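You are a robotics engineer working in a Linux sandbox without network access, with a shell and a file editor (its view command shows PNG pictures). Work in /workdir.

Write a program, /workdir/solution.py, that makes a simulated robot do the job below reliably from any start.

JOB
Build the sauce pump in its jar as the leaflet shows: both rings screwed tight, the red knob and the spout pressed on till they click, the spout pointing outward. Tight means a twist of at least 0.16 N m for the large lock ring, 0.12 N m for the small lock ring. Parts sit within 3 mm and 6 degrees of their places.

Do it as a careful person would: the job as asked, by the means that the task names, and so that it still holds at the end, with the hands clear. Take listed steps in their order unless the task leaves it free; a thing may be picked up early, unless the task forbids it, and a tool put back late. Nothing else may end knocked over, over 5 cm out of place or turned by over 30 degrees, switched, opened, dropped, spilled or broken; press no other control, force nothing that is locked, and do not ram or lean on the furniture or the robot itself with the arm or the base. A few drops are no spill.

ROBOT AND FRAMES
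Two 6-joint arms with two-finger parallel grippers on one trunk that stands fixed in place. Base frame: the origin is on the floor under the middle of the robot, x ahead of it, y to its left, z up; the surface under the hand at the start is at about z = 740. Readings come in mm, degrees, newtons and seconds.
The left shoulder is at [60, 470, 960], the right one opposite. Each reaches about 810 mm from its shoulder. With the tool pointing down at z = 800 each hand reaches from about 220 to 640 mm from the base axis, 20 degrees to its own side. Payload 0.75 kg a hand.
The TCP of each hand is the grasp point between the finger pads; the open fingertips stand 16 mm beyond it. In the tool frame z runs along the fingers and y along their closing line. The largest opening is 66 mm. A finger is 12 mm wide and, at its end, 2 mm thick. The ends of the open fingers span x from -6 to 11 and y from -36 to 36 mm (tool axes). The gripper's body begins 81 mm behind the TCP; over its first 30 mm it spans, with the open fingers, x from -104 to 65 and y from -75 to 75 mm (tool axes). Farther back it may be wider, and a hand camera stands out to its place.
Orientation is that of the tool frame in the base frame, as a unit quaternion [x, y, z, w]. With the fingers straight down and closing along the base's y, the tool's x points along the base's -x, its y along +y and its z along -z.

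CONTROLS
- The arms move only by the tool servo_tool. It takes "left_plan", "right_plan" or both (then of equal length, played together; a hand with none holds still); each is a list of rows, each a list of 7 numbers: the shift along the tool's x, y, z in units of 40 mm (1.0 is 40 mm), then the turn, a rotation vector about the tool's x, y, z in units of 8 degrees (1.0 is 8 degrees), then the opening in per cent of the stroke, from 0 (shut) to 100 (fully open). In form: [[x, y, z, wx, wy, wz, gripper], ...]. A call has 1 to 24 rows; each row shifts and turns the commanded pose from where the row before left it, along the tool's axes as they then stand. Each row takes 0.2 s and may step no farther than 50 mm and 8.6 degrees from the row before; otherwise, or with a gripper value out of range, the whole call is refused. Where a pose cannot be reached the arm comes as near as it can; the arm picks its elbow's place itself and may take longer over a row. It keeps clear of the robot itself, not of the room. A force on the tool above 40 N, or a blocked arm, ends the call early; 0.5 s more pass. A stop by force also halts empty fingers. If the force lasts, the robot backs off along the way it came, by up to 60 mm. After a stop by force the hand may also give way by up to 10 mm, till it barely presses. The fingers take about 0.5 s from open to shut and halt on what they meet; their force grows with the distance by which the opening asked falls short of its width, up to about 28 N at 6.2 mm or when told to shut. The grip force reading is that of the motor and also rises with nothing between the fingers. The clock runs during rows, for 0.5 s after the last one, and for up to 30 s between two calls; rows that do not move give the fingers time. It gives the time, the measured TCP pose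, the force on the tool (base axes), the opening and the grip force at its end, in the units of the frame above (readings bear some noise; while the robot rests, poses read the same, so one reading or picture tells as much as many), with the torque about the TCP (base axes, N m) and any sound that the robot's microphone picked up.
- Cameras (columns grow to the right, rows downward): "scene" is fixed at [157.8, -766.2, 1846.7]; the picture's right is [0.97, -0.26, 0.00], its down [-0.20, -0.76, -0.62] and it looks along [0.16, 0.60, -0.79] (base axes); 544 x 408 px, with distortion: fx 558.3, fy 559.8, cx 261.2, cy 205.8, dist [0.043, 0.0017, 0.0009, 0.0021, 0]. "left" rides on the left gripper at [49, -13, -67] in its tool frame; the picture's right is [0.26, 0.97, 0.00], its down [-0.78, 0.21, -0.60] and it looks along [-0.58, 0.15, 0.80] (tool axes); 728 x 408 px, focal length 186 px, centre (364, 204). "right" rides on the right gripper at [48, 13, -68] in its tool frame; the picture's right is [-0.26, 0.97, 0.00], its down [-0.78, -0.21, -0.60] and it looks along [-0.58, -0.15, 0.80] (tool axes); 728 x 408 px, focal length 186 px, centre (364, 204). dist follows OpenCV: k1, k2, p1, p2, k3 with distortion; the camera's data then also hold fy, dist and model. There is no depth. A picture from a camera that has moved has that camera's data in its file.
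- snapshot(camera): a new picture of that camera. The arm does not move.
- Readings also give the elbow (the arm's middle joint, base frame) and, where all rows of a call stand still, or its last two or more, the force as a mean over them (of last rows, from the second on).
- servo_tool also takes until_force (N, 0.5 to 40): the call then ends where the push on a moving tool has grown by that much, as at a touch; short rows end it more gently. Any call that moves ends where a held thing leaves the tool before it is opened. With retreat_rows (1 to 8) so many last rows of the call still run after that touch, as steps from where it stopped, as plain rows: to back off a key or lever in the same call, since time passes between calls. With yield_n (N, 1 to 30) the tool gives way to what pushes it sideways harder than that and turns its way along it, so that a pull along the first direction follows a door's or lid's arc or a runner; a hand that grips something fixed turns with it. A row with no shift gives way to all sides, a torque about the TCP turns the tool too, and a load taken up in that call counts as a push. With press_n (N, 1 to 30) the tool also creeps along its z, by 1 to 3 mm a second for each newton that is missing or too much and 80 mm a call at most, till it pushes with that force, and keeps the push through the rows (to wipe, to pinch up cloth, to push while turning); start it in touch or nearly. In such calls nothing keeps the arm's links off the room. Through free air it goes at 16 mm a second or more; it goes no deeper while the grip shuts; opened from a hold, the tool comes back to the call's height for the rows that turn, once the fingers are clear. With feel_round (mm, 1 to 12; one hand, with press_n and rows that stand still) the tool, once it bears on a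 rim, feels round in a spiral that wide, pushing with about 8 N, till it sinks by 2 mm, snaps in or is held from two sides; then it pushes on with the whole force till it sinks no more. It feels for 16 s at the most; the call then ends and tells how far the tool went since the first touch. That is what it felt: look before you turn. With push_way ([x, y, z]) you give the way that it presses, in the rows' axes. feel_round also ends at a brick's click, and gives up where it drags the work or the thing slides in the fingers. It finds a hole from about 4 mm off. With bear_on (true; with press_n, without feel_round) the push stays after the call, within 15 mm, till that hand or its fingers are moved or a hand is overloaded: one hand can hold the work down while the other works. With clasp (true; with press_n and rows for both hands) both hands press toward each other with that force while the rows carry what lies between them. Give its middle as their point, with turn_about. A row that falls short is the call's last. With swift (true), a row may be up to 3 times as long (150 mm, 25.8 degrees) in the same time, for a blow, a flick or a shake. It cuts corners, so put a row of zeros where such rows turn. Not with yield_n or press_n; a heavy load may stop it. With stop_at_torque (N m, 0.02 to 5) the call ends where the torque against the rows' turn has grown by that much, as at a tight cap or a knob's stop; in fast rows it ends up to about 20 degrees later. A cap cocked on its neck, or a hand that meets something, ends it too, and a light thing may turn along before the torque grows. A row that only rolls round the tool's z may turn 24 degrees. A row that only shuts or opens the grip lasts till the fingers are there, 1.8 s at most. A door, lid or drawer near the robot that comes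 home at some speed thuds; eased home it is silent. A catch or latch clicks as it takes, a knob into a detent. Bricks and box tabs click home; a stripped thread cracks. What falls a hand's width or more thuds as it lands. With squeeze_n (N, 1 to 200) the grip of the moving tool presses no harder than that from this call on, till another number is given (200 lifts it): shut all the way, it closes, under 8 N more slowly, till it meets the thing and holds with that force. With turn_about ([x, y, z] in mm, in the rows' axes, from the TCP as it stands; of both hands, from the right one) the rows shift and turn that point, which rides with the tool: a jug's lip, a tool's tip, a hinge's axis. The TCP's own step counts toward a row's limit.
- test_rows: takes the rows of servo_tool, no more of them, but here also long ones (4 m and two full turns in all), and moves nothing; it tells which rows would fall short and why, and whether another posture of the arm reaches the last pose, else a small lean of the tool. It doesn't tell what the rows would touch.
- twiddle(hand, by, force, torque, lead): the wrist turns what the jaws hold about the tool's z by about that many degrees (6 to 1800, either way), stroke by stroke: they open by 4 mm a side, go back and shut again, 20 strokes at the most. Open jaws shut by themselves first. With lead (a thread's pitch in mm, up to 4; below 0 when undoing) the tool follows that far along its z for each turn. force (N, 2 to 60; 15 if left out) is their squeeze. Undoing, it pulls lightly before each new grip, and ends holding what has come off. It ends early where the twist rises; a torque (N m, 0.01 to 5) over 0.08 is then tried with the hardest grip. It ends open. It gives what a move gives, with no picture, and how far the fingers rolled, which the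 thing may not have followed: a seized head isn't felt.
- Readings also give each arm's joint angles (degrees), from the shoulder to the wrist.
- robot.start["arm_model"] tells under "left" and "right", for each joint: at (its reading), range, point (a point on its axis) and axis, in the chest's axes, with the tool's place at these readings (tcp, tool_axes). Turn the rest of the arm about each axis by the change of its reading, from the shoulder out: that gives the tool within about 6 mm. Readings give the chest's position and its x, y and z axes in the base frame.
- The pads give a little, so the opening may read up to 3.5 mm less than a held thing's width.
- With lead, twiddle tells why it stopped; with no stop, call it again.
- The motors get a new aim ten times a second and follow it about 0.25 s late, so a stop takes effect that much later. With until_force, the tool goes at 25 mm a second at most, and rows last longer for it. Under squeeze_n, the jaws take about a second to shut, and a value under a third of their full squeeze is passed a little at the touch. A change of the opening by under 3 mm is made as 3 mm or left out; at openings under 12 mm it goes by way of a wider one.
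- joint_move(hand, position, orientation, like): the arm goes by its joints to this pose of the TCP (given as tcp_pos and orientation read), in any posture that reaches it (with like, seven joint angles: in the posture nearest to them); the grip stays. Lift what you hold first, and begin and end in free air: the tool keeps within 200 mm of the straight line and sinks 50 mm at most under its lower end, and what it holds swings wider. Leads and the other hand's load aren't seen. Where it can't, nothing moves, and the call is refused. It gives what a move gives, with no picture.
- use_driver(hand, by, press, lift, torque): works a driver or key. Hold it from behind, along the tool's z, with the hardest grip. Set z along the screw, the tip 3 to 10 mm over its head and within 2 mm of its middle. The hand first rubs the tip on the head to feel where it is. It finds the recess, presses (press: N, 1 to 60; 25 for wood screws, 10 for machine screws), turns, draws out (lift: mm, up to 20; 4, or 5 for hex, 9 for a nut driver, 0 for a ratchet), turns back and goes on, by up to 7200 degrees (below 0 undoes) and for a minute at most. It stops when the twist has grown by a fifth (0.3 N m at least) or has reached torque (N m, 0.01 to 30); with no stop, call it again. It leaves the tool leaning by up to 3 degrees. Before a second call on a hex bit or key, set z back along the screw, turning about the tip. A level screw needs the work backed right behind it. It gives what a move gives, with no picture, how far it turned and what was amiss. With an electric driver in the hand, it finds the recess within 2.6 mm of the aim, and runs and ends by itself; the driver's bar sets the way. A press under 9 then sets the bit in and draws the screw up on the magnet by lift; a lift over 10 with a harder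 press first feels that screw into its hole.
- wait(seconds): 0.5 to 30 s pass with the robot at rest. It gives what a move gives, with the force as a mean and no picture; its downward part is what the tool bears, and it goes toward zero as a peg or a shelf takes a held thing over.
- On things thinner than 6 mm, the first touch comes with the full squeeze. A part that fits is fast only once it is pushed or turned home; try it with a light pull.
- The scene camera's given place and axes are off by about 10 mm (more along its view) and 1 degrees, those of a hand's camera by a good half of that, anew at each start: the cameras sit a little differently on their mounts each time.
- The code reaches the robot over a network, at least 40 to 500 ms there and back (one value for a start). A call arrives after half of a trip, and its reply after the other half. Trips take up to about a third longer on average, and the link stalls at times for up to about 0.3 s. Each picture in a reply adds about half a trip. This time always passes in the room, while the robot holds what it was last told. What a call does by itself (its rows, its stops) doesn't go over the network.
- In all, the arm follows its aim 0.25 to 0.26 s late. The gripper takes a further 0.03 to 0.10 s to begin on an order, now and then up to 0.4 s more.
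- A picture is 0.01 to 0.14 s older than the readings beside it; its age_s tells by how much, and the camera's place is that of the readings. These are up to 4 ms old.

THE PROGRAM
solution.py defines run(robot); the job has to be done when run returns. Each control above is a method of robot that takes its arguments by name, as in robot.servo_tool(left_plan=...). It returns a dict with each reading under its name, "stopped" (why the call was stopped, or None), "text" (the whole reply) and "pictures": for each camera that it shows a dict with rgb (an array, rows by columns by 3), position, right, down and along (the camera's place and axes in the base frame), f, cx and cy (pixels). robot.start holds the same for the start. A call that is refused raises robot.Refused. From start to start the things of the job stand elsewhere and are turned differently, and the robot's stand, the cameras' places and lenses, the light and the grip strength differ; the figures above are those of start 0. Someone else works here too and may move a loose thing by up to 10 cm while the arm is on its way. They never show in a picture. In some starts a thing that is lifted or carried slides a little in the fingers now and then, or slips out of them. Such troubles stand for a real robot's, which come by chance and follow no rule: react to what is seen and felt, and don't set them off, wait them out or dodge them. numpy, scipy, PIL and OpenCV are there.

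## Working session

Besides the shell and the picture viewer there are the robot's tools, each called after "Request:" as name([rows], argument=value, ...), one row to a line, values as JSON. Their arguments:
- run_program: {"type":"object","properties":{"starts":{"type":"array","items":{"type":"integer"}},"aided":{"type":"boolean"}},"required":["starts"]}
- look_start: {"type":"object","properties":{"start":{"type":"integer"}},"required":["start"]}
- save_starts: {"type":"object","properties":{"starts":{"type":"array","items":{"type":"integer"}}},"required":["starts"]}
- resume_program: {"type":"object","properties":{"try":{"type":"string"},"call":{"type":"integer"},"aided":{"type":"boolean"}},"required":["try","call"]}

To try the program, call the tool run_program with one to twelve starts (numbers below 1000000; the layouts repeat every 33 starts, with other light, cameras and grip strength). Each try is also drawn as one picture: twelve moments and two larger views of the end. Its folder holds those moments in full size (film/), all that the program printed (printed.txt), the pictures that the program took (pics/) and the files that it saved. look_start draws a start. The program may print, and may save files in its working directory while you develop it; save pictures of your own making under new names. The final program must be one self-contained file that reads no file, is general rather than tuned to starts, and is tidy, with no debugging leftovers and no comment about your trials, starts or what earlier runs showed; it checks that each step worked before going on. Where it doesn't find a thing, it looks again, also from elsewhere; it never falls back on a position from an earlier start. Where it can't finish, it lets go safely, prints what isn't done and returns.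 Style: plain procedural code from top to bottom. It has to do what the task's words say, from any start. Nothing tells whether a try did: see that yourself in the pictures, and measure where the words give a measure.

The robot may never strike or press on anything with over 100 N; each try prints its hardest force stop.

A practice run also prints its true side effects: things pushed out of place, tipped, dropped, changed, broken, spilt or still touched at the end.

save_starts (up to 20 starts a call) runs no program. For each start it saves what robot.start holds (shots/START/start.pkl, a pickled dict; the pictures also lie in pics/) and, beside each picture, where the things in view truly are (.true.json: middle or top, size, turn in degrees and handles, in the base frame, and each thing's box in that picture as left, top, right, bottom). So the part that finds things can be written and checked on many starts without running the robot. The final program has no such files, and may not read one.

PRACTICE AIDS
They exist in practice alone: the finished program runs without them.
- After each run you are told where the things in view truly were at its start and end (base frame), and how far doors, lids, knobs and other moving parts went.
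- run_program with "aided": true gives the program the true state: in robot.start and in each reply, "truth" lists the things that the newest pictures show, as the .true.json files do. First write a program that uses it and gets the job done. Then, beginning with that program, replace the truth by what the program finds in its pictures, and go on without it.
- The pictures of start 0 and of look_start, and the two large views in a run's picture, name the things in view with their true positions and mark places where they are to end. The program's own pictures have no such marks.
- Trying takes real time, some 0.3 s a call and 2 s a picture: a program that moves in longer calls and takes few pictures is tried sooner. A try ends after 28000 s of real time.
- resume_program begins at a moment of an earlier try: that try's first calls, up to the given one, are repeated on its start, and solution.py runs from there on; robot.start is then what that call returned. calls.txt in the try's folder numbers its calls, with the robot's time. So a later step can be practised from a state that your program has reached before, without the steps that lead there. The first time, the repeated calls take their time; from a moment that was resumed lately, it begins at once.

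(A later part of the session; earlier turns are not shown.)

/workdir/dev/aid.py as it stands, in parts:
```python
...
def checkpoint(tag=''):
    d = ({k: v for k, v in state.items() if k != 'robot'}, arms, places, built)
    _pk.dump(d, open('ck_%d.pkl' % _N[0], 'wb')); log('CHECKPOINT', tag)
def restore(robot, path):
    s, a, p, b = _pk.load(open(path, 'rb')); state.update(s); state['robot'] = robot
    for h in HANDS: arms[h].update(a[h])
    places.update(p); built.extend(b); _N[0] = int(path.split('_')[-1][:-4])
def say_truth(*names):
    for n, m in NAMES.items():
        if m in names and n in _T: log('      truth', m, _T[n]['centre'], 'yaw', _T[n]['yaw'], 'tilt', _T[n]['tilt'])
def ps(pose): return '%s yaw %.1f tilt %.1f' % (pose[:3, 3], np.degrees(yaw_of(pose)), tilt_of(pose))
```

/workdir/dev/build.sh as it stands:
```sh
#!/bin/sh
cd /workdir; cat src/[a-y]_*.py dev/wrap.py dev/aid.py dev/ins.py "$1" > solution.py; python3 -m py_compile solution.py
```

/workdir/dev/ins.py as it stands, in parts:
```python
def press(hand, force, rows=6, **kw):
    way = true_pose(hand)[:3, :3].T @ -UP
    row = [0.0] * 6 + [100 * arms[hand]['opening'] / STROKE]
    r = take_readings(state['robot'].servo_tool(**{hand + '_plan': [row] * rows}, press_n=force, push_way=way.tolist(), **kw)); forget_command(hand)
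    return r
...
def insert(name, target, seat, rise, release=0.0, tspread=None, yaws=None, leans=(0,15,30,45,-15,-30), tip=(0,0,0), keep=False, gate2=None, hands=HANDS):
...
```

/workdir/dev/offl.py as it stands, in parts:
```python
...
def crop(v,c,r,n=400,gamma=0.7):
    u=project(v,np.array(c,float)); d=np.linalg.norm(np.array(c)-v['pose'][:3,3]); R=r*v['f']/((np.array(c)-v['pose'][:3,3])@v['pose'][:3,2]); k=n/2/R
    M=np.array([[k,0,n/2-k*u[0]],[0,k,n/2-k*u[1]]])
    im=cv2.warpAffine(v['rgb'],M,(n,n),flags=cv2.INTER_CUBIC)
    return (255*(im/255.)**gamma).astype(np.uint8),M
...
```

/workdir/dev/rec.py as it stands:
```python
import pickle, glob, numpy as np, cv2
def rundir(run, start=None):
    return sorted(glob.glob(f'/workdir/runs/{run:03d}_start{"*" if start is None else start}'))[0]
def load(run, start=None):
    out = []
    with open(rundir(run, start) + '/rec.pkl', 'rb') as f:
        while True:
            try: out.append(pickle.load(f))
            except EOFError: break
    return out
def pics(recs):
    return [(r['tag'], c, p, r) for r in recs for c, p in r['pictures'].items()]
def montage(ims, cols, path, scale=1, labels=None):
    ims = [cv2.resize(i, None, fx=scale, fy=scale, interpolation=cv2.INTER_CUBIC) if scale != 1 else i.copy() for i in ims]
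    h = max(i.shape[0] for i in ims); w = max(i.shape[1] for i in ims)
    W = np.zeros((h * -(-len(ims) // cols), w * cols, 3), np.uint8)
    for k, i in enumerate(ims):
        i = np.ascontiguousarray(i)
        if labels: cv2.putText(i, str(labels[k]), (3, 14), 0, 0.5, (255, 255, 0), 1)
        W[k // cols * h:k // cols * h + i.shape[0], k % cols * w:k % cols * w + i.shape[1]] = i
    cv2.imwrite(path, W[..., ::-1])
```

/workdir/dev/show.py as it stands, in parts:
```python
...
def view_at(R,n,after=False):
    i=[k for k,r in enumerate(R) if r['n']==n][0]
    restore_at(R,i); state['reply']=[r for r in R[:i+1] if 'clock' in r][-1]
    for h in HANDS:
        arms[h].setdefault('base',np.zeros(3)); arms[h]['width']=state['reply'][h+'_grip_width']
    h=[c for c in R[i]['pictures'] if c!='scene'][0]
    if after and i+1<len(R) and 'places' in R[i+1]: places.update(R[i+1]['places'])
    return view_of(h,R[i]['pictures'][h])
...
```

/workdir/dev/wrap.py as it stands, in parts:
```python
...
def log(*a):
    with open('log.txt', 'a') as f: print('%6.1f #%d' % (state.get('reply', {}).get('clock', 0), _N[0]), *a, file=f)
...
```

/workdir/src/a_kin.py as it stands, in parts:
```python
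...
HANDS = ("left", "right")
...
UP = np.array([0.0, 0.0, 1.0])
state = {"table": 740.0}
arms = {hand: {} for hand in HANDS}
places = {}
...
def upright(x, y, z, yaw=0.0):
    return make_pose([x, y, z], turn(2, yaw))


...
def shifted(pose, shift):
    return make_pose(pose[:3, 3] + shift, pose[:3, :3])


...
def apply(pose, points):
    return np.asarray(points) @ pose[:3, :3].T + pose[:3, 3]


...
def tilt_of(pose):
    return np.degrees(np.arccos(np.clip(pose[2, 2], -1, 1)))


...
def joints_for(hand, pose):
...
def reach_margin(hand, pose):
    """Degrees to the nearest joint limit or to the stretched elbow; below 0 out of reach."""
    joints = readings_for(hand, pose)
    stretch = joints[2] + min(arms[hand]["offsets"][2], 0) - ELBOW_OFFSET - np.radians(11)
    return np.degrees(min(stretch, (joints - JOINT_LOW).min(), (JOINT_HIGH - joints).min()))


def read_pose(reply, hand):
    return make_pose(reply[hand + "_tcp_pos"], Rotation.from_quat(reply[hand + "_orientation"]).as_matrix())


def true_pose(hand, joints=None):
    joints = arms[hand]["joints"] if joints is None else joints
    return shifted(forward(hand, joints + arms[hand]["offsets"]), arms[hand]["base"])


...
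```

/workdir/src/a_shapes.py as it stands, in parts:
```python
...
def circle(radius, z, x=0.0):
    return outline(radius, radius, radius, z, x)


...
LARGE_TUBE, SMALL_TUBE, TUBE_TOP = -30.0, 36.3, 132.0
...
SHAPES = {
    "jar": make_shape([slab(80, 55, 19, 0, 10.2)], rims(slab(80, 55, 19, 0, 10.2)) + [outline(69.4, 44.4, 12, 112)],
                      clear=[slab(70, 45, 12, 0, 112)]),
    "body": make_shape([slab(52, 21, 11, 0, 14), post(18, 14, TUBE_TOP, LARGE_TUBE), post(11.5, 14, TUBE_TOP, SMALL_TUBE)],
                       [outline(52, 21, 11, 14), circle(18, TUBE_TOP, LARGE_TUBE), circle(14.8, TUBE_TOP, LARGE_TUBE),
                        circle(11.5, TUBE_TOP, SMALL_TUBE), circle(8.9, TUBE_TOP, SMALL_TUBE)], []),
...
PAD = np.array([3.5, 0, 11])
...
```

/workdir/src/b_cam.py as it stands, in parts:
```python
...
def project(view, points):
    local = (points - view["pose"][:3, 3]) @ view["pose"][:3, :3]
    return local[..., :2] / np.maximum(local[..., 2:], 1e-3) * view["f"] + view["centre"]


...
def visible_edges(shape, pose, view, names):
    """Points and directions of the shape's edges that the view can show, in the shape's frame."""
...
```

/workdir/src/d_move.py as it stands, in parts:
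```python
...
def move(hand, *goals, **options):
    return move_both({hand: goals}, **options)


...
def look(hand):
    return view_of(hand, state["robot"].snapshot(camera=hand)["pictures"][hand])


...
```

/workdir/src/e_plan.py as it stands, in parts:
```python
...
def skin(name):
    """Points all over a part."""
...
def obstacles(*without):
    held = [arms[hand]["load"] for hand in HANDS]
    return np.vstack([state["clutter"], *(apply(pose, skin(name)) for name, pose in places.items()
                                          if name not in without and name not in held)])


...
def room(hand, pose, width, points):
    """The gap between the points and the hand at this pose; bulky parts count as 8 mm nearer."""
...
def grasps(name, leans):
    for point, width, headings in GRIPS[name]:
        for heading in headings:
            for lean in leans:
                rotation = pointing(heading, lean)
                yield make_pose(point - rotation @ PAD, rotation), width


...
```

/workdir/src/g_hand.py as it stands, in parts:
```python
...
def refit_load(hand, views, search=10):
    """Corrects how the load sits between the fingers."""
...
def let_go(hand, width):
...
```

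```bash
cd /workdir; grep -v "step \|mine" runs/019_start0/log.txt | cut -c1-200
```

```text
 378.0 #242 PICK small ring right cost 6.9 [ 380.52 -142.14  760.53] yaw 165.0 tilt 165.0
 383.7 #245    refit small ring [ 379.4  -146.01  740.02] yaw 0.0 tilt 0.0 moved [-0.6  -4.01  0.02] share 0.47 n 135
 388.2 #249    at grasp, miss [-0.42  0.05 -0.74]
 389.2 #250    width 32.2 27.7
 390.6 #252    in hand small ring [-0.53 -0.09  0.29] [ 0.18 -1.01 -0.09] share 0.39 n 146
 390.6 #252       truth small ring [379.0, -143.0, 776.0] yaw -60.0 tilt 0
 396.2 #254    refit body [326.5   58.71 754.79] yaw -179.4 tilt 0.0 moved [0.02 2.09 0.19] share 0.46 n 39
 396.2 #254    in hand small ring [-0.49 -0.19  0.59] [ 0.13 -0.67 -0.06] share 0.47 n 145
 397.7 #256    refit body [326.49  58.68 754.82] yaw -179.4 tilt 0.0 moved [0.01 0.03 0.03] share 0.46 n 39
 397.7 #256    in hand small ring [-0.04 -0.04  0.07] [ 0.17  0.31 -0.04] share 0.49 n 144
 400.8 #259       settle [1.   0.38 0.94]
 401.7 #260       settle [ 0.68 -0.21 -0.86]
 402.7 #261       settle [ 0.39 -0.47 -0.55]
 403.7 #262       settle [-0.24 -0.24 -0.17]
 403.7 #262    hover [-0.24  0.24 17.83] yaw -0.3 tilt 0.3
 403.7 #262       truth body [325.0, 63.0, 822.0] yaw -179.0 tilt 0
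 403.7 #262       truth small ring [289.0, 61.0, 899.0] yaw 31.0 tilt 2
 404.8 #263    down to 5 None [0.37 0.32 6.53] yaw -0.5 tilt 0.3 force [-0.2  0.9  1.1]
 404.8 #264       truth body [325.0, 63.0, 822.0] yaw -179.0 tilt 0
 404.8 #264       truth small ring [289.0, 61.0, 888.0] yaw 31.0 tilt 2
 405.9 #265    down to 1 None [0.35 0.69 3.12] yaw -0.4 tilt 0.3 force [-0.2  0.8  1.4]
 405.9 #266       truth body [325.0, 63.0, 822.0] yaw -179.0 tilt 0
 405.9 #266       truth small ring [289.0, 62.0, 884.0] yaw 31.0 tilt 2
 408.4 #269       truth body [325.0, 63.0, 822.0] yaw -179.0 tilt 0
 408.4 #269       truth small ring [289.0, 62.0, 882.0] yaw 31.0 tilt 0
 408.4 #269 CHECKPOINT small ring
 412.1 #270 room [2, 4, 4, 10, 10, 10, 10, 4, 4, -2, -11, -11]
 414.9 #272    refit small ring [291.22  59.24 872.92] yaw 90.6 tilt 0.2 moved [ 0.93 -1.04  0.1 ] share 0.35 n 124
 419.1 #276 CHECKPOINT at ring
 419.1 #277    >> twiddle None ['fingers rolled: 1070.0', 'strokes: 7']
 484.8 #277 tw [289.97  59.6  888.67] yaw -32.5 tilt 179.4 50.3 [-60.83  27.82  83.61   1.34  70.08 153.39] [0.05, 0.04, 0.02]
 484.8 #278       truth jar [326.0, 63.0, 796.0] yaw -179.0 tilt 0
 484.8 #278       truth body [326.0, 63.0, 822.0] yaw 180.0 tilt 0
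 484.8 #278       truth small ring [290.0, 64.0, 876.0] yaw 44.0 tilt 0
 486.1 #279 CHECKPOINT small ring tight
 486.1 #279 PICK first collar right cost 8.7 [ 314.62 -119.36  758.78] yaw 165.0 tilt 150.0
 496.5 #283    refit first collar [ 316.56 -123.56  740.6 ] yaw -0.0 tilt 0.0 moved [-0.44 -3.56  0.6 ] share 0.66 n 90
 500.7 #287    at grasp, miss [ 0.52  0.2  -0.64]
 501.6 #288    width 22.2 28.2
 503.0 #290    in hand first collar [-0.21 -0.22  0.58] [-0.18 -0.85  0.19] share 0.56 n 77
 503.0 #290       truth first collar [316.0, -117.0, 774.0] yaw -129.0 tilt 0
 508.2 #292    refit rod [356.6   60.85 837.11] yaw -179.6 tilt 0.4 moved [-0.1   0.16  0.01] share 0.53 n 45
 508.2 #292    in hand first collar [-0.05  0.13 -0.1 ] [ 0.06  0.38 -0.06] share 0.46 n 77
 509.5 #294    refit rod [356.6   60.84 837.12] yaw -179.6 tilt 0.4 moved [0.   0.01 0.  ] share 0.50 n 87
 509.5 #294    in hand first collar [ 0.07  0.02 -0.16] [-0.    0.81  0.  ] share 0.43 n 77
 512.5 #297       settle [-0.42  0.23 -1.12]
 512.5 #297    hover [ 0.36  0.7  52.87] yaw 0.1 tilt 0.4
 512.5 #297       truth rod [356.0, 63.0, 896.0] yaw 71.0 tilt 0
 512.5 #297       truth first collar [356.0, 64.0, 960.0] yaw -53.0 tilt 0
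 513.7 #298    down to 41 None [-0.25 -0.81 40.8 ] yaw -0.2 tilt 0.5 force [0.3 0.7 1.7]
 513.7 #299       truth rod [356.0, 63.0, 897.0] yaw 71.0 tilt 0
 513.7 #299       truth first collar [357.0, 63.0, 948.0] yaw -53.0 tilt 0
 515.6 #300    down to 1 None [ 1.32 -0.9   2.3 ] yaw -0.0 tilt 0.2 force [0.3 0.6 7.7]
 515.6 #301       truth rod [357.0, 64.0, 897.0] yaw 71.0 tilt 1
 515.6 #301       truth first collar [357.0, 65.0, 910.0] yaw -53.0 tilt 1
 518.2 #304       truth rod [356.0, 63.0, 896.0] yaw 71.0 tilt 0
 518.2 #304       truth first collar [355.0, 63.0, 909.0] yaw -54.0 tilt 0
 518.2 #304 CHECKPOINT first collar
 518.2 #304 PICK second collar right cost 10.5 [ 267.24 -240.21  755.28] yaw 165.0 tilt 150.0
 523.3 #306    refit second collar [ 258.86 -241.22  740.2 ] yaw 0.0 tilt 0.0 moved [-0.14 -3.22  0.2 ] share 0.77 n 73
 527.5 #310    at grasp, miss [ 0.49  0.1  -0.1 ]
 528.5 #311    width 22.9 28.0
 529.9 #313    in hand second collar [ 0.65 -0.01 -0.44] [0.02 0.38 0.01] share 0.66 n 75
 529.9 #313       truth second collar [257.0, -239.0, 776.0] yaw 151.0 tilt 0
 533.8 #315    refit rod [356.4   60.65 837.13] yaw -179.6 tilt 0.9 moved [0.2  0.19 0.02] share 0.56 n 31
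 533.8 #315    in hand second collar [-0.08 -0.09  0.25] [-0.02  0.84  0.  ] share 0.66 n 76
 535.3 #317    refit rod [356.39  60.64 837.13] yaw -179.6 tilt 0.9 moved [0.01 0.01 0.  ] share 0.57 n 31
 535.3 #317    in hand second collar [-0.03 -0.09 -0.21] [0.05 0.29 0.05] share 0.62 n 77
 538.3 #320       settle [-1.47 -1.79 -1.25]
 539.3 #321       settle [-0.91 -1.46 -1.17]
 540.3 #322       settle [-0.41 -0.84 -1.44]
 541.2 #323       settle [-0.95 -0.65 -1.38]
 541.2 #323    hover [-0.29 -0.59 42.33] yaw -0.1 tilt 1.7
 541.2 #323       truth rod [356.0, 65.0, 897.0] yaw 71.0 tilt 1
 541.2 #323       truth second collar [355.0, 63.0, 960.0] yaw 91.0 tilt 2
 542.4 #324    down to 30.700000000000003 None [-0.74  0.26 42.11] yaw 0.1 tilt 0.2 force [ 2.4  2.5 12.4]
 542.4 #325       truth rod [356.0, 65.0, 897.0] yaw 71.0 tilt 2
 542.4 #325       truth second collar [355.0, 64.0, 959.0] yaw 91.0 tilt 1
 542.4 #326    >> servo_tool stopped in row 6 (right hand): it sank and bears again, or is held from two sides; the commanded pose is now the measured one ['the right tool went since the first touch: 
 548.6 #326    felt [-4.23  2.42  3.53] yaw -0.0 tilt 0.4
 548.6 #326       truth rod [356.0, 67.0, 897.0] yaw 71.0 tilt 3
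 548.6 #326       truth second collar [356.0, 69.0, 921.0] yaw 91.0 tilt 1
 549.6 #327    down to 1 None [-2.74  1.63  3.23] yaw 0.0 tilt 0.6 force [4.4 4.5 2.2]
 549.6 #328       truth rod [356.0, 65.0, 897.0] yaw 71.0 tilt 3
 549.6 #328       truth second collar [356.0, 67.0, 921.0] yaw 91.0 tilt 1
 552.2 #331       truth rod [356.0, 63.0, 896.0] yaw 71.0 tilt 0
 552.2 #331       truth second collar [356.0, 62.0, 920.0] yaw 91.0 tilt 0
 552.2 #331 CHECKPOINT second collar
 552.2 #331 real time 229
```

```bash
cd /workdir; cat > dev/e10.py <<'E'
def main(robot):
    restore(robot, '/workdir/runs/019_start0/ck_331.pkl')
    hand, way, rel = insert('spout', 'body', upright(SMALL_TUBE,0,TUBE_TOP-16), 18, release=8, keep=True, leans=(45,55,65))
    checkpoint('spout in')
    for f in (6, 10, 14, 18, 24):
        r = press(hand, f); log('pressed', f, ps(rel()), arms[hand]['force']); v = [look(hand)]; say_truth('spout', 'jar')
        if 'click' in r['text']: break
    refit_load(hand, v)
    let_go(hand, 23); look(hand); say_truth('spout', 'jar'); places['spout'] = places['body'] @ upright(SMALL_TUBE,0,TUBE_TOP-16)
    checkpoint('spout')
    hand, way, rel = insert('knob', 'rod', upright(0,0,103), 14, release=6, keep=True, tspread=[0.7,0.7,0.7,0.015,0.015,0])
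    checkpoint('knob on')
    for f in (4, 8, 12, 16, 22):
        r = press(hand, f); log('pressed', f, ps(rel()), arms[hand]['force']); v = [look(hand)]; say_truth('knob', 'rod')
        if 'click' in r['text']: break
    move(hand, shifted(true_pose(hand), 10*UP)); look(hand); say_truth('knob', 'rod')
    let_go(hand, 40); look(hand); say_truth('knob', 'rod')
E
sh dev/build.sh dev/e10.py
```

```text
(no output)
```

Request:
resume_program(try="019_start0", call=331, aided=true)

```text
start 0: the program ran to its end; ended at 552 s after 0 calls; force stops 0; side effects: none; picture: runs/020_start0/film.png
truly, at the start (base frame, mm): pump jar middle [326.0, 63.0, 796.0], turned -179.0 degrees; pump body middle [553.0, 246.0, 806.0], turned -177.0 degrees; large valve ball middle [491.0, -47.0, 749.0], turned -145.0 degrees; small valve ball middle [345.0, -59.0, 747.0], turned 137.0 degrees; pump spring middle [559.0, 462.0, 762.0], turned -37.0 degrees; piston rod middle [482.0, 350.0, 798.0], turned 99.0 degrees; pump lid middle [322.0, 214.0, 751.0], turned -93.0 degrees; guide bush middle [326.0, 357.0, 751.0], turned -18.0 degrees; portion collar middle [317.0, -120.0, 745.0], turned -129.0 degrees; portion collar middle [259.0, -238.0, 745.0], turned 151.0 degrees; large lock ring middle [582.0, -180.0, 754.0], turned -37.0 degrees; small lock ring middle [380.0, -142.0, 747.0], turned -59.0 degrees; plunger knob middle [594.0, -111.0, 751.0], turned 93.0 degrees; pump spout middle [529.0, -1.0, 751.0], turned 6.0 degrees; drying block middle [505.0, -170.0, 750.0], turned -90.0 degrees; wooden grip middle [430.0, 460.0, 780.0], turned 90.0 degrees
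truly, at the end (base frame, mm): pump jar middle [326.0, 63.0, 796.0], turned -179.0 degrees; pump body middle [326.0, 63.0, 822.0], turned -180.0 degrees; small valve ball middle [290.0, 64.0, 848.0], turned 172.0 degrees; piston rod middle [356.0, 63.0, 896.0], turned 71.0 degrees; pump lid middle [326.0, 64.0, 857.0], turned -179.0 degrees; guide bush middle [356.0, 63.0, 892.0], turned -6.0 degrees; portion collar middle [356.0, 62.0, 920.0], turned 91.0 degrees; large lock ring middle [356.0, 63.0, 882.0], turned 53.0 degrees; small lock ring middle [290.0, 63.0, 876.0], turned 45.0 degrees; plunger knob middle [594.0, -111.0, 751.0], turned 93.0 degrees; pump spout middle [529.0, -1.0, 751.0], turned 6.0 degrees; wooden grip middle [430.0, 460.0, 780.0], turned 90.0 degrees; end knob middle [340.0, 480.0, 750.0], turned 90.0 degrees; heat guard middle [360.0, 570.0, 747.0], turned 90.0 degrees; drying block middle [505.0, -170.0, 750.0], turned -90.0 degrees; three-armed stem middle [512.0, 560.0, 812.0], turned -90.0 degrees
eback (most recent call last):
  File "solution.py", line 922, in run
    try: main(_Proxy(robot))
         ~~~~^^^^^^^^^^^^^^^
  File "solution.py", line 994, in main
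    hand, way, rel = insert('spout', 'body', upright(SMALL_TUBE,0,TUBE_TOP-16), 18, release=8, keep=True, leans=(45,55,65))
                     ~~~~~~^^^^^^^^^^^^^^^^^^^^^^^^^^^^^^^^^^^^^^^^^^^^^^^^^^^^^^^^^^^^^^^^^^^^^^^^^^^^^^^^^^^^^^^^^^^^^^^^
  File "solution.py", line 967, in insert
    hand = way['hand']; seat = inverse(places[target]) @ way['goal']
           ~~~^^^^^^^^
TypeError: 'NoneType' object is not subscriptable
```

```bash
cd /workdir; grep -v "step " runs/020_start0/log.txt | cut -c1-250
```

```text
 552.2 #331 Traceback (most recent call last):
  File "solution.py", line 922, in run
    try: main(_Proxy(robot))
         ~~~~^^^^^^^^^^^^^^^
  File "solution.py", line 994, in main
    hand, way, rel = insert('spout', 'body', upright(SMALL_TUBE,0,TUBE_TOP-16), 18, release=8, keep=True, leans=(45,55,65))
                     ~~~~~~^^^^^^^^^^^^^^^^^^^^^^^^^^^^^^^^^^^^^^^^^^^^^^^^^^^^^^^^^^^^^^^^^^^^^^^^^^^^^^^^^^^^^^^^^^^^^^^^
  File "solution.py", line 967, in insert
    hand = way['hand']; seat = inverse(places[target]) @ way['goal']
           ~~~^^^^^^^^
TypeError: 'NoneType' object is not subscriptable

 552.2 #331 real time 0
```

```bash
cd /workdir; cat > dev/t11.py <<'E'
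from offl import *
import pickle
s,a,p,b=pickle.load(open('runs/019_start0/ck_331.pkl','rb')); state.update(s); places.update(p)
for h in HANDS: arms[h].update(a[h])
name='spout'; goal=places['body']@upright(SMALL_TUBE,0,TUBE_TOP-16); around=obstacles(name); own=np.vstack([around,apply(places[name],skin(name))])
for h in HANDS:
  for g,w in grasps(name,(35,45,55,65,80,95)):
    A,B=places[name]@g,goal@g
    if A[2,2]<0: print(h,round(180-tilt_of(g)),round(180-tilt_of(A)),np.array([reach_margin(h,A),room(h,A,37,own),room(h,A,37,around),reach_margin(h,B),reach_margin(h,shifted(B,40*UP)),room(h,B,31,around),room(h,shifted(B,8*UP),31,around)]),apply(A,PAD))
E
python3 dev/t11.py
```

```text
left 35 66 [-19.61 -55.97 -55.97   3.51  -4.01   3.79   7.87] [497.2    5.03 752.81]
left 45 56 [-17.46 -39.95 -39.95 -16.34 -19.69   3.86   7.98] [497.2    5.03 752.81]
left 55 46 [-15.49 -22.54 -22.54 -22.32 -25.38   3.94   7.87] [497.2    5.03 752.81]
left 65 36 [-13.75  -4.91  -4.91 -27.8  -30.45   4.04   8.34] [497.2    5.03 752.81]
left 80 21 [-11.71   7.19  11.27 -34.51 -36.15   4.21   9.94] [497.2    5.03 752.81]
left 95 6 [-11.     7.25   9.37 -38.   -37.99   4.16   7.73] [497.2    5.03 752.81]
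right 35 66 [  0.5  -55.97 -55.97  25.29  30.89   3.79   7.87] [497.2    5.03 752.81]
right 45 56 [  3.69 -39.95 -39.95  16.07  20.28   3.86   7.98] [497.2    5.03 752.81]
right 55 46 [  5.24 -22.54 -22.54  14.59  15.76   3.94   7.87] [497.2    5.03 752.81]
right 65 36 [ 4.82 -4.91 -4.91 21.75 19.87  4.04  8.34] [497.2    5.03 752.81]
right 80 21 [-1.74  7.19 11.27 16.04 21.68  4.21  9.94] [497.2    5.03 752.81]
right 95 6 [-11.03   7.25   9.37   7.39  10.72   4.16   7.73] [497.2    5.03 752.81]
```

```bash
cd /workdir; sed -i 's/leans=(45,55,65))/leans=[s*l for s in (1,-1) for l in range(50,100,6)])/' dev/e10.py; sed -i 's/(35,45,55,65,80,95)/(72,-50,-56,-62,-70,-80,-90,-100)/' dev/t11.py; python3 dev/t11.py | grep right; sh dev/build.sh dev/e10.py
```

```text
right 50 51 [  4.95 -17.27 -17.27  13.93  16.59   3.89   8.16] [497.2    5.03 752.81]
right 56 45 [  5.34 -10.02 -10.02  15.19  15.76   3.95   8.36] [497.2    5.03 752.81]
right 62 39 [ 4.98 -2.97 -2.97 19.46 18.16  4.    8.79] [497.2    5.03 752.81]
right 70 31 [ 3.03  5.27  5.27 27.99 25.11  4.09  9.69] [497.2    5.03 752.81]
right 80 21 [-3.77  7.19 10.64 33.14 36.87  4.21  8.13] [497.2    5.03 752.81]
right 90 11 [-11.03   6.22   6.22  27.54  29.37   3.05   6.83] [497.2    5.03 752.81]
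right 100 1 [-11.03   6.22   6.22  21.22  24.09   2.2    5.86] [497.2    5.03 752.81]
right 72 29 [ 3.    7.1   8.19 24.68 26.58  4.11  9.22] [497.2    5.03 752.81]
```

Request:
resume_program(try="019_start0", call=331, aided=true)

```text
start 0: the program ran to its end; ended at 646 s after 80 calls; force stops 0; side effects: sp spout on the floor; picture: runs/021_start0/film.png
truly, at the start (base frame, mm): pump jar middle [326.0, 63.0, 796.0], turned -179.0 degrees; pump body middle [553.0, 246.0, 806.0], turned -177.0 degrees; large valve ball middle [491.0, -47.0, 749.0], turned -145.0 degrees; small valve ball middle [345.0, -59.0, 747.0], turned 137.0 degrees; pump spring middle [559.0, 462.0, 762.0], turned -37.0 degrees; piston rod middle [482.0, 350.0, 798.0], turned 99.0 degrees; pump lid middle [322.0, 214.0, 751.0], turned -93.0 degrees; guide bush middle [326.0, 357.0, 751.0], turned -18.0 degrees; portion collar middle [317.0, -120.0, 745.0], turned -129.0 degrees; portion collar middle [259.0, -238.0, 745.0], turned 151.0 degrees; large lock ring middle [582.0, -180.0, 754.0], turned -37.0 degrees; small lock ring middle [380.0, -142.0, 747.0], turned -59.0 degrees; plunger knob middle [594.0, -111.0, 751.0], turned 93.0 degrees; pump spout middle [529.0, -1.0, 751.0], turned 6.0 degrees; drying block middle [505.0, -170.0, 750.0], turned -90.0 degrees; wooden grip middle [430.0, 460.0, 780.0], turned 90.0 degrees
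truly, at the end (base frame, mm): pump jar middle [326.0, 63.0, 796.0], turned -179.0 degrees; pump body middle [327.0, 63.0, 822.0], turned -180.0 degrees; pump lid middle [327.0, 64.0, 857.0], turned -179.0 degrees; guide bush middle [356.0, 63.0, 892.0], turned -7.0 degrees; portion collar middle [356.0, 63.0, 909.0], turned -53.0 degrees; portion collar middle [356.0, 63.0, 920.0], turned 91.0 degrees; large lock ring middle [357.0, 63.0, 882.0], turned 53.0 degrees; small lock ring middle [291.0, 63.0, 876.0], turned 45.0 degrees; plunger knob middle [356.0, 63.0, 953.0], turned 103.0 degrees; wooden grip middle [430.0, 460.0, 780.0], turned 90.0 degrees; end knob middle [340.0, 480.0, 750.0], turned 90.0 degrees; heat guard middle [360.0, 570.0, 747.0], turned 90.0 degrees; three-armed stem middle [512.0, 560.0, 812.0], turned -90.0 degrees; drying block middle [505.0, -170.0, 750.0], turned -90.0 degrees; knurled nut middle [295.0, 700.0, 747.0], turned 90.0 degrees; sauce pump leaflet middle [749.0, -13.0, 873.0], turned -86.0 degrees
```

```bash
cd /workdir; grep -v "step " runs/021_start0/log.txt | cut -c1-250
```

```text
 552.2 #331 PICK spout right cost 18.9 [497.51   2.   763.94] yaw -84.0 tilt 147.0
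 559.2 #334    refit spout [494.88  27.34 753.88] yaw 6.0 tilt 101.0 moved [ 0.03 -3.23  1.28] share 0.39 n 173
 564.6 #339       settle [ 0.57  0.17 -1.77]
 565.6 #340       settle [ 0.56 -0.02 -1.77]
 566.5 #341       settle [-1.17 -1.14 -1.76]
 567.5 #342       settle [-1.85 -1.67 -0.08]
 567.5 #342    at grasp, miss [-1.85 -1.67 -0.08]
 568.6 #343    width 21.5 28.1
 569.9 #345    in hand spout [-0.92 -0.5  -3.26] [0.55 0.86 0.04] share 0.39 n 188
 569.9 #345       truth spout [526.0, -2.0, 779.0] yaw 7.0 tilt 101
 569.9 #345       mine [491.99  25.16 784.67] yaw 5.8 tilt 100.2 width 21.5
 580.5 #348    refit body [326.49  58.68 754.82] yaw -179.4 tilt 0.0 moved [0. 0. 0.] share 0.00 n 0
 580.5 #348    in hand spout [ 0.25  0.1  -0.22] [ 0.11  0.05 -0.09] share 0.51 n 186
 582.8 #350    refit body [326.43  59.19 754.82] yaw -179.5 tilt 0.0 moved [ 0.05 -0.51 -0.  ] share 0.51 n 34
 582.8 #350    in hand spout [-0.03  0.09 -0.19] [-0.1   0.11  0.18] share 0.46 n 186
 585.9 #353       settle [-0.31 -0.29 -1.56]
 585.9 #353    hover [ 0.31  0.28 20.44] yaw 0.1 tilt 0.1
 585.9 #353       truth body [326.0, 63.0, 822.0] yaw -180.0 tilt 0
 585.9 #353       truth spout [259.0, 62.0, 926.0] yaw -179.0 tilt 1
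 587.0 #354    down to 9 None [ 0.56 -0.28 10.47] yaw 0.2 tilt 0.5 force [-0.4  0.6  0.9]
 587.0 #355       truth body [326.0, 63.0, 822.0] yaw -180.0 tilt 0
 587.0 #355       truth spout [258.0, 62.0, 917.0] yaw -179.0 tilt 1
 588.1 #356    down to 8 None [ 0.4  -0.03 10.11] yaw -0.1 tilt 0.5 force [0.3 1.2 0.7]
 588.1 #357       truth body [326.0, 63.0, 822.0] yaw -180.0 tilt 0
 588.1 #357       truth spout [259.0, 62.0, 916.0] yaw -180.0 tilt 0
 588.1 #357 CHECKPOINT spout in
 590.0 #358 pressed 6 [ 0.27 -2.14 -0.49] yaw -0.1 tilt 1.7 [-0.8 -1.1  7.2]
 590.0 #359       truth jar [326.0, 63.0, 796.0] yaw -179.0 tilt 0
 590.0 #359       truth spout [259.0, 63.0, 906.0] yaw -179.0 tilt 0
 591.8 #360 pressed 10 [ 0.01 -3.14 -0.77] yaw -0.1 tilt 2.3 [-1.3 -3.5 10.9]
 591.8 #361       truth jar [326.0, 63.0, 796.0] yaw -179.0 tilt 0
 591.8 #361       truth spout [259.0, 64.0, 906.0] yaw -179.0 tilt 0
 593.7 #362 pressed 14 [-0.26 -4.33 -0.86] yaw -0.0 tilt 2.9 [-3.3 -3.4 14.4]
 593.7 #363       truth jar [326.0, 63.0, 796.0] yaw -179.0 tilt 0
 593.7 #363       truth spout [259.0, 64.0, 906.0] yaw -179.0 tilt 1
 595.6 #364 pressed 18 [-0.47 -5.21 -0.94] yaw -0.1 tilt 3.4 [ -5.3 -10.6  18.4]
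 595.6 #365       truth jar [326.0, 63.0, 796.0] yaw -179.0 tilt 0
 595.6 #365       truth spout [259.0, 65.0, 906.0] yaw -179.0 tilt 1
 597.4 #366 pressed 24 [-0.5  -6.9  -0.79] yaw 0.0 tilt 4.7 [ -8.3 -16.5  25.9]
 597.4 #367       truth jar [326.0, 64.0, 796.0] yaw -179.0 tilt 0
 597.4 #367       truth spout [259.0, 66.0, 906.0] yaw -178.0 tilt 1
 597.4 #367    in hand spout [ 0.13  0.17 -1.07] [-0.14 -4.62  0.19] share 0.51 n 149
 600.7 #370       truth jar [326.0, 63.0, 796.0] yaw -179.0 tilt 0
 600.7 #370       truth spout [259.0, 59.0, 923.0] yaw -177.0 tilt 16
 600.7 #370 CHECKPOINT spout
 600.7 #370 PICK knob right cost 8.2 [ 592.25 -112.75  760.78] yaw -135.0 tilt 150.0
 600.7 #371    >> servo_tool None ['heard: thud, thud, thud, thud']
 608.7 #373    refit knob [ 593.3  -115.42  740.97] yaw 0.0 tilt 0.0 moved [-0.7  -4.42  0.97] share 0.67 n 113
 613.9 #378       settle [ 3.01 -4.5  -1.04]
 614.9 #379       settle [ 2.82 -4.05 -0.93]
 615.9 #380       settle [ 2.58 -3.91 -1.25]
 617.0 #381       settle [ 1.41 -4.3  -2.27]
 617.0 #381    at grasp, miss [ 1.41 -4.3  -2.27]
 618.4 #382    width 38.5 28.2
 619.8 #384    in hand knob [ 0.14 -0.03 -1.47] [ 0.14 -1.79 -0.14] share 0.59 n 98
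 619.8 #384       truth knob [596.0, -119.0, 771.0] yaw 92.0 tilt 3
 619.8 #384       mine [ 595.65 -124.53  762.24] yaw 0.9 tilt 2.0 width 38.5
 624.7 #386    refit rod [356.68  60.7  837.4 ] yaw -179.6 tilt 0.6 moved [-0.29 -0.06  0.27] share 0.47 n 33
 624.7 #386    in hand knob [-0.27 -0.1   0.28] [ 0.21 -0.22 -0.22] share 0.63 n 98
 626.0 #388    refit rod [356.7   60.71 837.42] yaw -179.6 tilt 0.6 moved [-0.02 -0.01  0.02] share 0.36 n 46
 626.0 #388    in hand knob [-0.47 -0.15  0.55] [-0.19 -0.58  0.19] share 0.32 n 99
 629.0 #391       settle [  0.54  -0.2  -11.24]
 630.0 #392       settle [ -0.98   0.57 -11.33]
 631.0 #393       settle [  0.63  -0.41 -11.27]
 631.9 #394       settle [  0.88  -0.7  -11.14]
 631.9 #394    hover [ 0.63 -0.85  6.87] yaw 0.2 tilt 1.5
 631.9 #394       truth rod [357.0, 63.0, 897.0] yaw 70.0 tilt 1
 631.9 #394       truth knob [358.0, 64.0, 957.0] yaw 106.0 tilt 13
 632.9 #395    down to 6 None [2.2  1.59 5.68] yaw -0.2 tilt 0.6 force [1.3 3.1 6.8]
 632.9 #396       truth rod [357.0, 64.0, 897.0] yaw 70.0 tilt 1
 632.9 #396       truth knob [359.0, 66.0, 956.0] yaw 105.0 tilt 11
 632.9 #396 CHECKPOINT knob on
 634.8 #397 pressed 4 [1.54 1.18 5.45] yaw -0.2 tilt 0.4 [0.3 1.6 5.7]
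 634.8 #398       truth rod [357.0, 64.0, 897.0] yaw 70.0 tilt 1
 634.8 #398       truth knob [358.0, 65.0, 956.0] yaw 105.0 tilt 10
 636.6 #399 pressed 8 [2.12 1.92 4.26] yaw -0.2 tilt 0.6 [2.5 5.  9.2]
 636.6 #400       truth rod [357.0, 64.0, 897.0] yaw 70.0 tilt 2
 636.6 #400       truth knob [358.0, 66.0, 955.0] yaw 105.0 tilt 7
 638.5 #401 pressed 12 [2.52 2.78 3.58] yaw -0.4 tilt 1.1 [ 1.6  3.4 12.6]
 638.5 #402       truth rod [357.0, 65.0, 897.0] yaw 70.0 tilt 2
 638.5 #402       truth knob [358.0, 67.0, 954.0] yaw 105.0 tilt 3
 640.3 #403 pressed 16 [3.18 3.95 3.39] yaw -0.3 tilt 1.8 [ 1.3  1.4 16. ]
 640.3 #404       truth rod [358.0, 66.0, 897.0] yaw 70.0 tilt 2
 640.3 #404       truth knob [359.0, 68.0, 954.0] yaw 105.0 tilt 2
 640.3 #405    >> servo_tool None ['heard: snap']
 642.2 #405 pressed 22 [4.45 5.56 2.4 ] yaw -0.3 tilt 3.1 [-1.  -1.4 19.8]
 642.2 #406       truth rod [358.0, 67.0, 897.0] yaw 69.0 tilt 3
 642.2 #406       truth knob [359.0, 70.0, 953.0] yaw 104.0 tilt 3
 643.2 #408       truth rod [357.0, 64.0, 897.0] yaw 68.0 tilt 1
 643.2 #408       truth knob [358.0, 65.0, 953.0] yaw 103.0 tilt 1
 645.9 #411       truth rod [356.0, 63.0, 896.0] yaw 68.0 tilt 0
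 645.9 #411       truth knob [356.0, 63.0, 953.0] yaw 103.0 tilt 0
 645.9 #411 real time 157
```

```bash
cd /workdir; cat > dev/joints.py <<'E'
from offl import *
a=[int(x) for x in sys.argv[1:]]; R=load(a[0],a[1])
for h in HANDS: arms[h].update(shoulder=np.array([60.,470 if h=='left' else -470,960]))
for i,r in enumerate(R[:-1]):
    if r['call'][0]!='servo_tool' or not any(lo<=r['n']<=hi for lo,hi in zip(a[2::2],a[3::2])): continue
    for h in HANDS:
        if h+'_plan' not in r['call'][1]: continue
        q=joints_for(h,read_pose(r,h)); c=joints_for(h,R[i+1]['arms'][h]['command'])
        print(r['n'],h[0],np.degrees(q).round(1),'c-q',np.degrees(c-q).round(1),'lag',np.degrees(r['arms'][h]['lag']).round(1),r[h+'_wrist_force'],np.array(r[h+'_tcp_pos']))
E
python3 dev/joints.py 21 0 368 383 385 394; python3 dev/show.py 21 0 348 353 359 370 373 388 2>&1 | tail -1;  python3 dev/show.py 21 0 350 359 370 388
```

```text
368 r [ 54.3  32.  106.8 129.9  40.7  33.4] c-q [ 0.4 -0.2  0.1 -0.6  0.  -0.2] lag [ 0.  -0.4  0.2  0.1 -0.1  0.4] [-4.1, -9.7, 22.3] [311.4  51.4 897.2]
369 r [ 54.6  25.1 105.7 115.5  33.3  50.2] c-q [-0.3 -4.2 -0.9  1.   1.2  0.5] lag [ 0.  -0.4  0.2  0.1 -0.1  0.4] [0.4, -0.3, -3.5] [307.5  48.9 937.1]
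371 r [34.5 34.  62.8 15.  53.2 -1.4] c-q [ 19.8 -13.1  41.9 101.5 -18.7  52.1] lag [-0.2 -2.  -0.3  0.8  0.8  0.3] [-5.2, -3.6, -1.2] [544.3 -87.3 971.4]
372 r [ 31.2  51.4  64.1  10.6  36.5 -18.3] c-q [-0.5 -1.8 -0.1  4.8 -0.2 -2.7] lag [-0.2 -2.  -0.3  0.8  0.8  0.3] [0.8, 0.5, 1.8] [ 593.6 -121.   796.2]
374 r [ 30.3  51.9  65.   12.9  34.6 -21.6] c-q [-0.1 -1.8  0.1  4.5 -0.6 -2.6] lag [-0.3 -2.  -0.5  2.   0.3 -1.7] [1.0, 0.3, 1.7] [ 597.5 -126.   789.2]
375 r [ 30.6  52.7  65.3  12.9  33.2 -21.9] c-q [ 0.1 -1.7 -0.2  4.8 -0.5 -2.9] lag [-0.1 -2.  -0.5  2.  -0.1 -2. ] [0.8, 0.6, 2.1] [ 596.4 -125.   780.2]
376 r [ 30.7  54.2  65.3  12.8  31.4 -22.4] c-q [-0.  -1.6 -1.2  5.4 -0.2 -3. ] lag [-0.  -2.  -0.7  2.  -0.2 -2. ] [-2.6, -1.1, 1.7] [ 596.6 -124.2  766.5]
377 r [ 30.7  54.7  65.1  13.1  31.2 -22.7] c-q [-0.3 -1.5 -1.3  5.2 -0.3 -2.9] lag [-0.1 -2.  -0.9  2.   0.  -2. ] [-6.1, -2.1, 1.4] [ 596.4 -123.7  762.3]
378 r [ 30.6  54.9  64.7  13.7  31.1 -23.1] c-q [-0.2 -1.6 -1.1  4.6 -0.2 -2.5] lag [-0.2 -1.9 -1.1  2.   0.  -2. ] [-5.2, -3.2, 1.8] [ 598.5 -123.1  763.3]
379 r [ 30.7  55.   64.5  13.5  31.3 -22.7] c-q [-0.  -3.1 -0.2  4.8  0.  -2.9] lag [-0.1 -2.  -1.   2.   0.1 -2. ] [3.4, 2.4, -1.8] [ 598.3 -122.6  763.4]
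380 r [ 30.6  55.   64.6  13.8  31.2 -22.7] c-q [-0.  -3.1 -0.1  4.6 -0.3 -2.8] lag [-0.1 -2.  -0.8  2.   0.  -2. ] [3.5, 2.4, -1.7] [ 598.1 -122.5  763.1]
381 r [ 30.6  54.9  64.9  14.1  31.1 -23.2] c-q [-0.  -3.1 -0.2  4.2 -0.2 -2.4] lag [-0.1 -2.  -0.7  2.   0.  -2. ] [5.0, 2.4, -1.4] [ 597.  -122.9  762.1]
382 r [ 30.7  54.8  65.1  13.7  30.9 -22.8] c-q [-0.1 -3.  -0.4  4.7  0.1 -2.8] lag [-0.1 -2.  -0.8  2.   0.1 -2. ] [3.5, 2.4, -0.3] [ 596.8 -122.9  762.1]
383 r [ 30.8  52.4  65.2  10.1  34.1 -21.1] c-q [-0.1 -3.9  0.   4.6 -0.1 -2.5] lag [-0.1 -2.  -0.8  2.   0.1 -2. ] [5.9, 3.2, -2.4] [ 596.2 -127.7  781.8]
385 r [61.2 39.4 48.7  1.6 65.7 -2. ] c-q [-0.7 -3.5  0.1  1.8 -1.  -0.3] lag [-0.2 -2.  -0.6  2.  -0.1 -2. ] [-4.5, -6.9, -1.7] [356.4  80.1 984.1]
387 r [60.7 34.  60.4  1.8 58.6 -0.4] c-q [-1.1 -4.4  0.6  2.1 -0.7 -0.7] lag [-0.6 -2.  -0.   2.  -0.8 -0.9] [3.6, 7.2, 3.1] [352.7  62.2 973.8]
389 r [60.2 33.9 60.3  2.2 59.7 -1. ] c-q [-0.9 -3.5 -0.4  1.9 -0.4 -0.9] lag [-0.9 -2.   0.1  1.9 -0.5 -0.9] [-1.4, -5.1, -0.7] [354.7  57.6 973.9]
390 r [60.4 34.1 61.5  1.4 58.  -0.3] c-q [-0.7 -3.9  0.4  1.9 -0.7 -0.6] lag [-0.8 -2.  -0.1  1.8 -0.5 -0.8] [2.0, 4.6, 2.6] [355.3  58.3 966.5]
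391 r [60.5 34.1 61.5  1.2 58.   0.2] c-q [-0.7 -4.   0.4  2.4 -0.7 -1. ] lag [-0.8 -2.  -0.1  1.9 -0.5 -0.7] [2.5, 4.2, 2.6] [355.3  58.4 966.3]
392 r [60.5 34.  61.7  1.7 57.8 -0.3] c-q [-0.8 -3.9  0.2  1.9 -0.5 -1.1] lag [-0.8 -2.  -0.1  2.  -0.5 -1. ] [3.1, 3.3, 3.3] [353.9  59.1 966.3]
393 r [60.4 34.1 61.6  1.4 58.  -0.5] c-q [-0.9 -3.9 -0.4  1.8 -0.2 -0.8] lag [-0.9 -2.  -0.2  1.9 -0.3 -1. ] [-0.6, -1.4, -0.2] [355.4  58.2 966.3]
394 r [60.4 34.  61.7  1.2 57.9 -0.5] c-q [-0.7 -3.8 -0.6  2.1 -0.1 -0.5] lag [-0.8 -2.  -0.2  1.9 -0.3 -0.8] [0.1, -0.7, -1.1] [355.6  57.9 966.4]
IndexError: list index out of range
```

View /workdir/tmp/o.png

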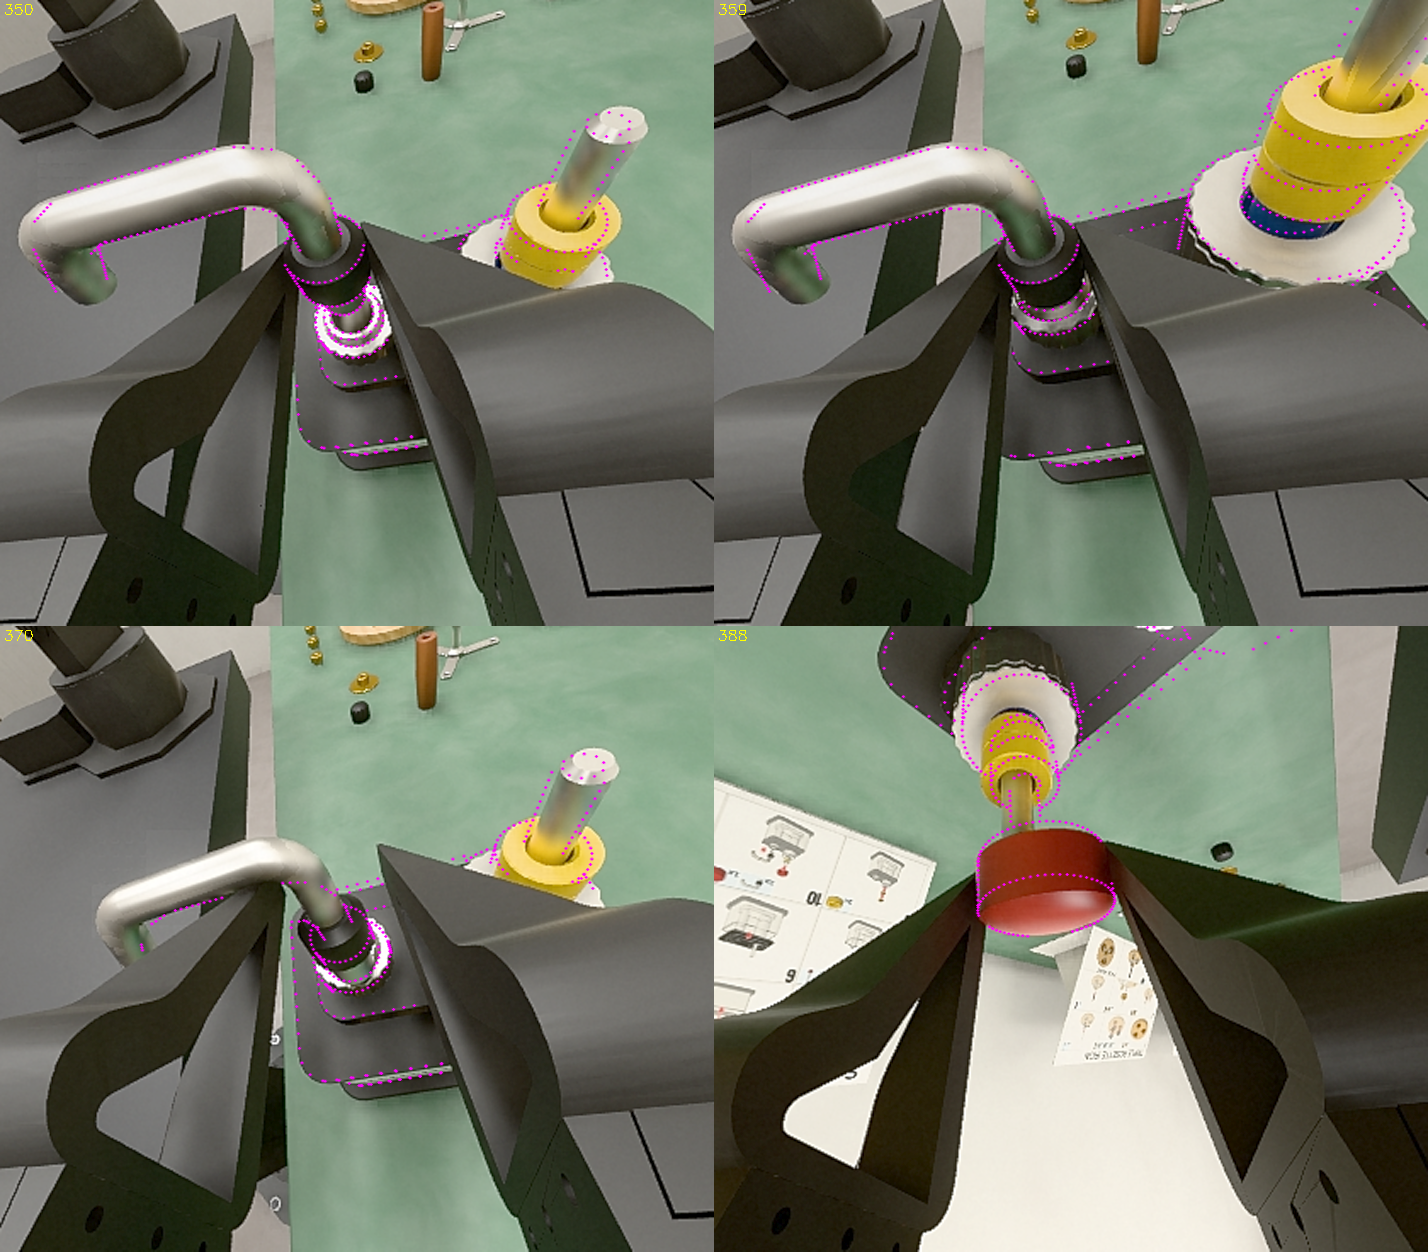

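```bash
cd /workdir; python3 - <<'E'
import sys; sys.path.insert(0,'dev')
from rec import *
for r in load(21,0):
    if 'clock' in r and (356<=r['n']<=369 or 395<=r['n']<=410): print(r['n'],r['right_tcp_pos'],r['right_wrist_force'],r['right_grip_width'],[k for k in r if k not in('text','pictures','truth','tag','call','n','arms','places','built','clock','stopped') and not k.startswith(('left_','right_','chest'))], r.get('heard'))
E
```

```text
356 [303.9, 48.1, 909.4] [0.3, 1.2, 0.7] 21.5 ["right joints allow a turn about the tool's z of"] None
358 [304.5, 49.5, 898.4] [-0.8, -1.1, 7.2] 21.5 ["right joints allow a turn about the tool's z of"] None
360 [304.9, 50.2, 898.0] [-1.3, -3.5, 10.9] 21.5 ["right joints allow a turn about the tool's z of"] None
362 [305.3, 51.1, 897.8] [-3.3, -3.4, 14.4] 21.5 ["right joints allow a turn about the tool's z of"] None
364 [305.6, 51.7, 897.6] [-5.3, -10.6, 18.4] 21.5 ["right joints allow a turn about the tool's z of"] None
366 [305.9, 52.8, 897.5] [-8.3, -16.5, 25.9] 21.5 ["right joints allow a turn about the tool's z of"] None
368 [311.4, 51.4, 897.2] [-4.1, -9.7, 22.3] 31.8 ["right joints allow a turn about the tool's z of"] None
369 [307.5, 48.9, 937.1] [0.4, -0.3, -3.5] 31.4 ["right joints allow a turn about the tool's z of"] None
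395 [356.6, 60.1, 965.2] [1.3, 3.1, 6.8] 38.5 ["right joints allow a turn about the tool's z of"] None
397 [356.1, 59.6, 965.0] [0.3, 1.6, 5.7] 38.5 ["right joints allow a turn about the tool's z of"] None
399 [356.5, 60.3, 963.8] [2.5, 5.0, 9.2] 38.5 ["right joints allow a turn about the tool's z of"] None
401 [356.7, 61.0, 963.1] [1.6, 3.4, 12.6] 38.5 ["right joints allow a turn about the tool's z of"] None
403 [357.1, 62.0, 962.9] [1.3, 1.4, 16.0] 38.5 ["right joints allow a turn about the tool's z of"] None
405 [357.9, 63.4, 961.8] [-1.0, -1.4, 19.8] 38.5 ["right joints allow a turn about the tool's z of", 'heard'] snap
407 [356.0, 58.7, 962.3] [1.8, 1.9, 0.3] 38.1 ["right joints allow a turn about the tool's z of"] None
409 [354.9, 58.9, 962.2] [0.3, 0.5, -0.3] 49.2 ["right joints allow a turn about the tool's z of"] None
410 [350.9, 58.2, 990.7] [-0.5, 0.4, -2.7] 49.2 ["right joints allow a turn about the tool's z of"] None
```

```bash
cd /workdir; cat > dev/zoom.py <<'E'
"""zoom.py run start name radius n1 n2 ... [-r] : crops round a part"""
from show import *
a=sys.argv[1:]; R=load(int(a[0]),int(a[1])); name=a[2].split('@')[0]; rad=float(a[3]); ns=[int(x) for x in a[4:] if x.isdigit()]; ims=[]
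for n in ns:
    v=view_at(R,n,True); P=places[name]; c=apply(P,eval(a[2].split('@')[1]) if '@' in a[2] else SHAPES[name]['middle'])
    im,M=crop(v,c,rad,450,.6)
    if '-r' not in a:
        for nm,Q in places.items():
            if np.linalg.norm(Q[:3,3]-c)<200:
                for p in project(v,apply(Q,visible_edges(SHAPES[nm],Q,v,[nm])[:,:3]))@M[:,:2].T+M[:,2]:
                    if abs(p).max()<999: cv2.circle(im,(int(p[0]*16),int(p[1]*16)),16,(255,0,255),-1,cv2.LINE_AA,4)
    ims.append(im)
montage(ims,min(3,len(ims)),'/workdir/tmp/o.png',labels=ns)
E
python3 dev/zoom.py 21 0 'spout@(0,0,14)' 30 355 359 367 -r
```

```text
(no output)
```

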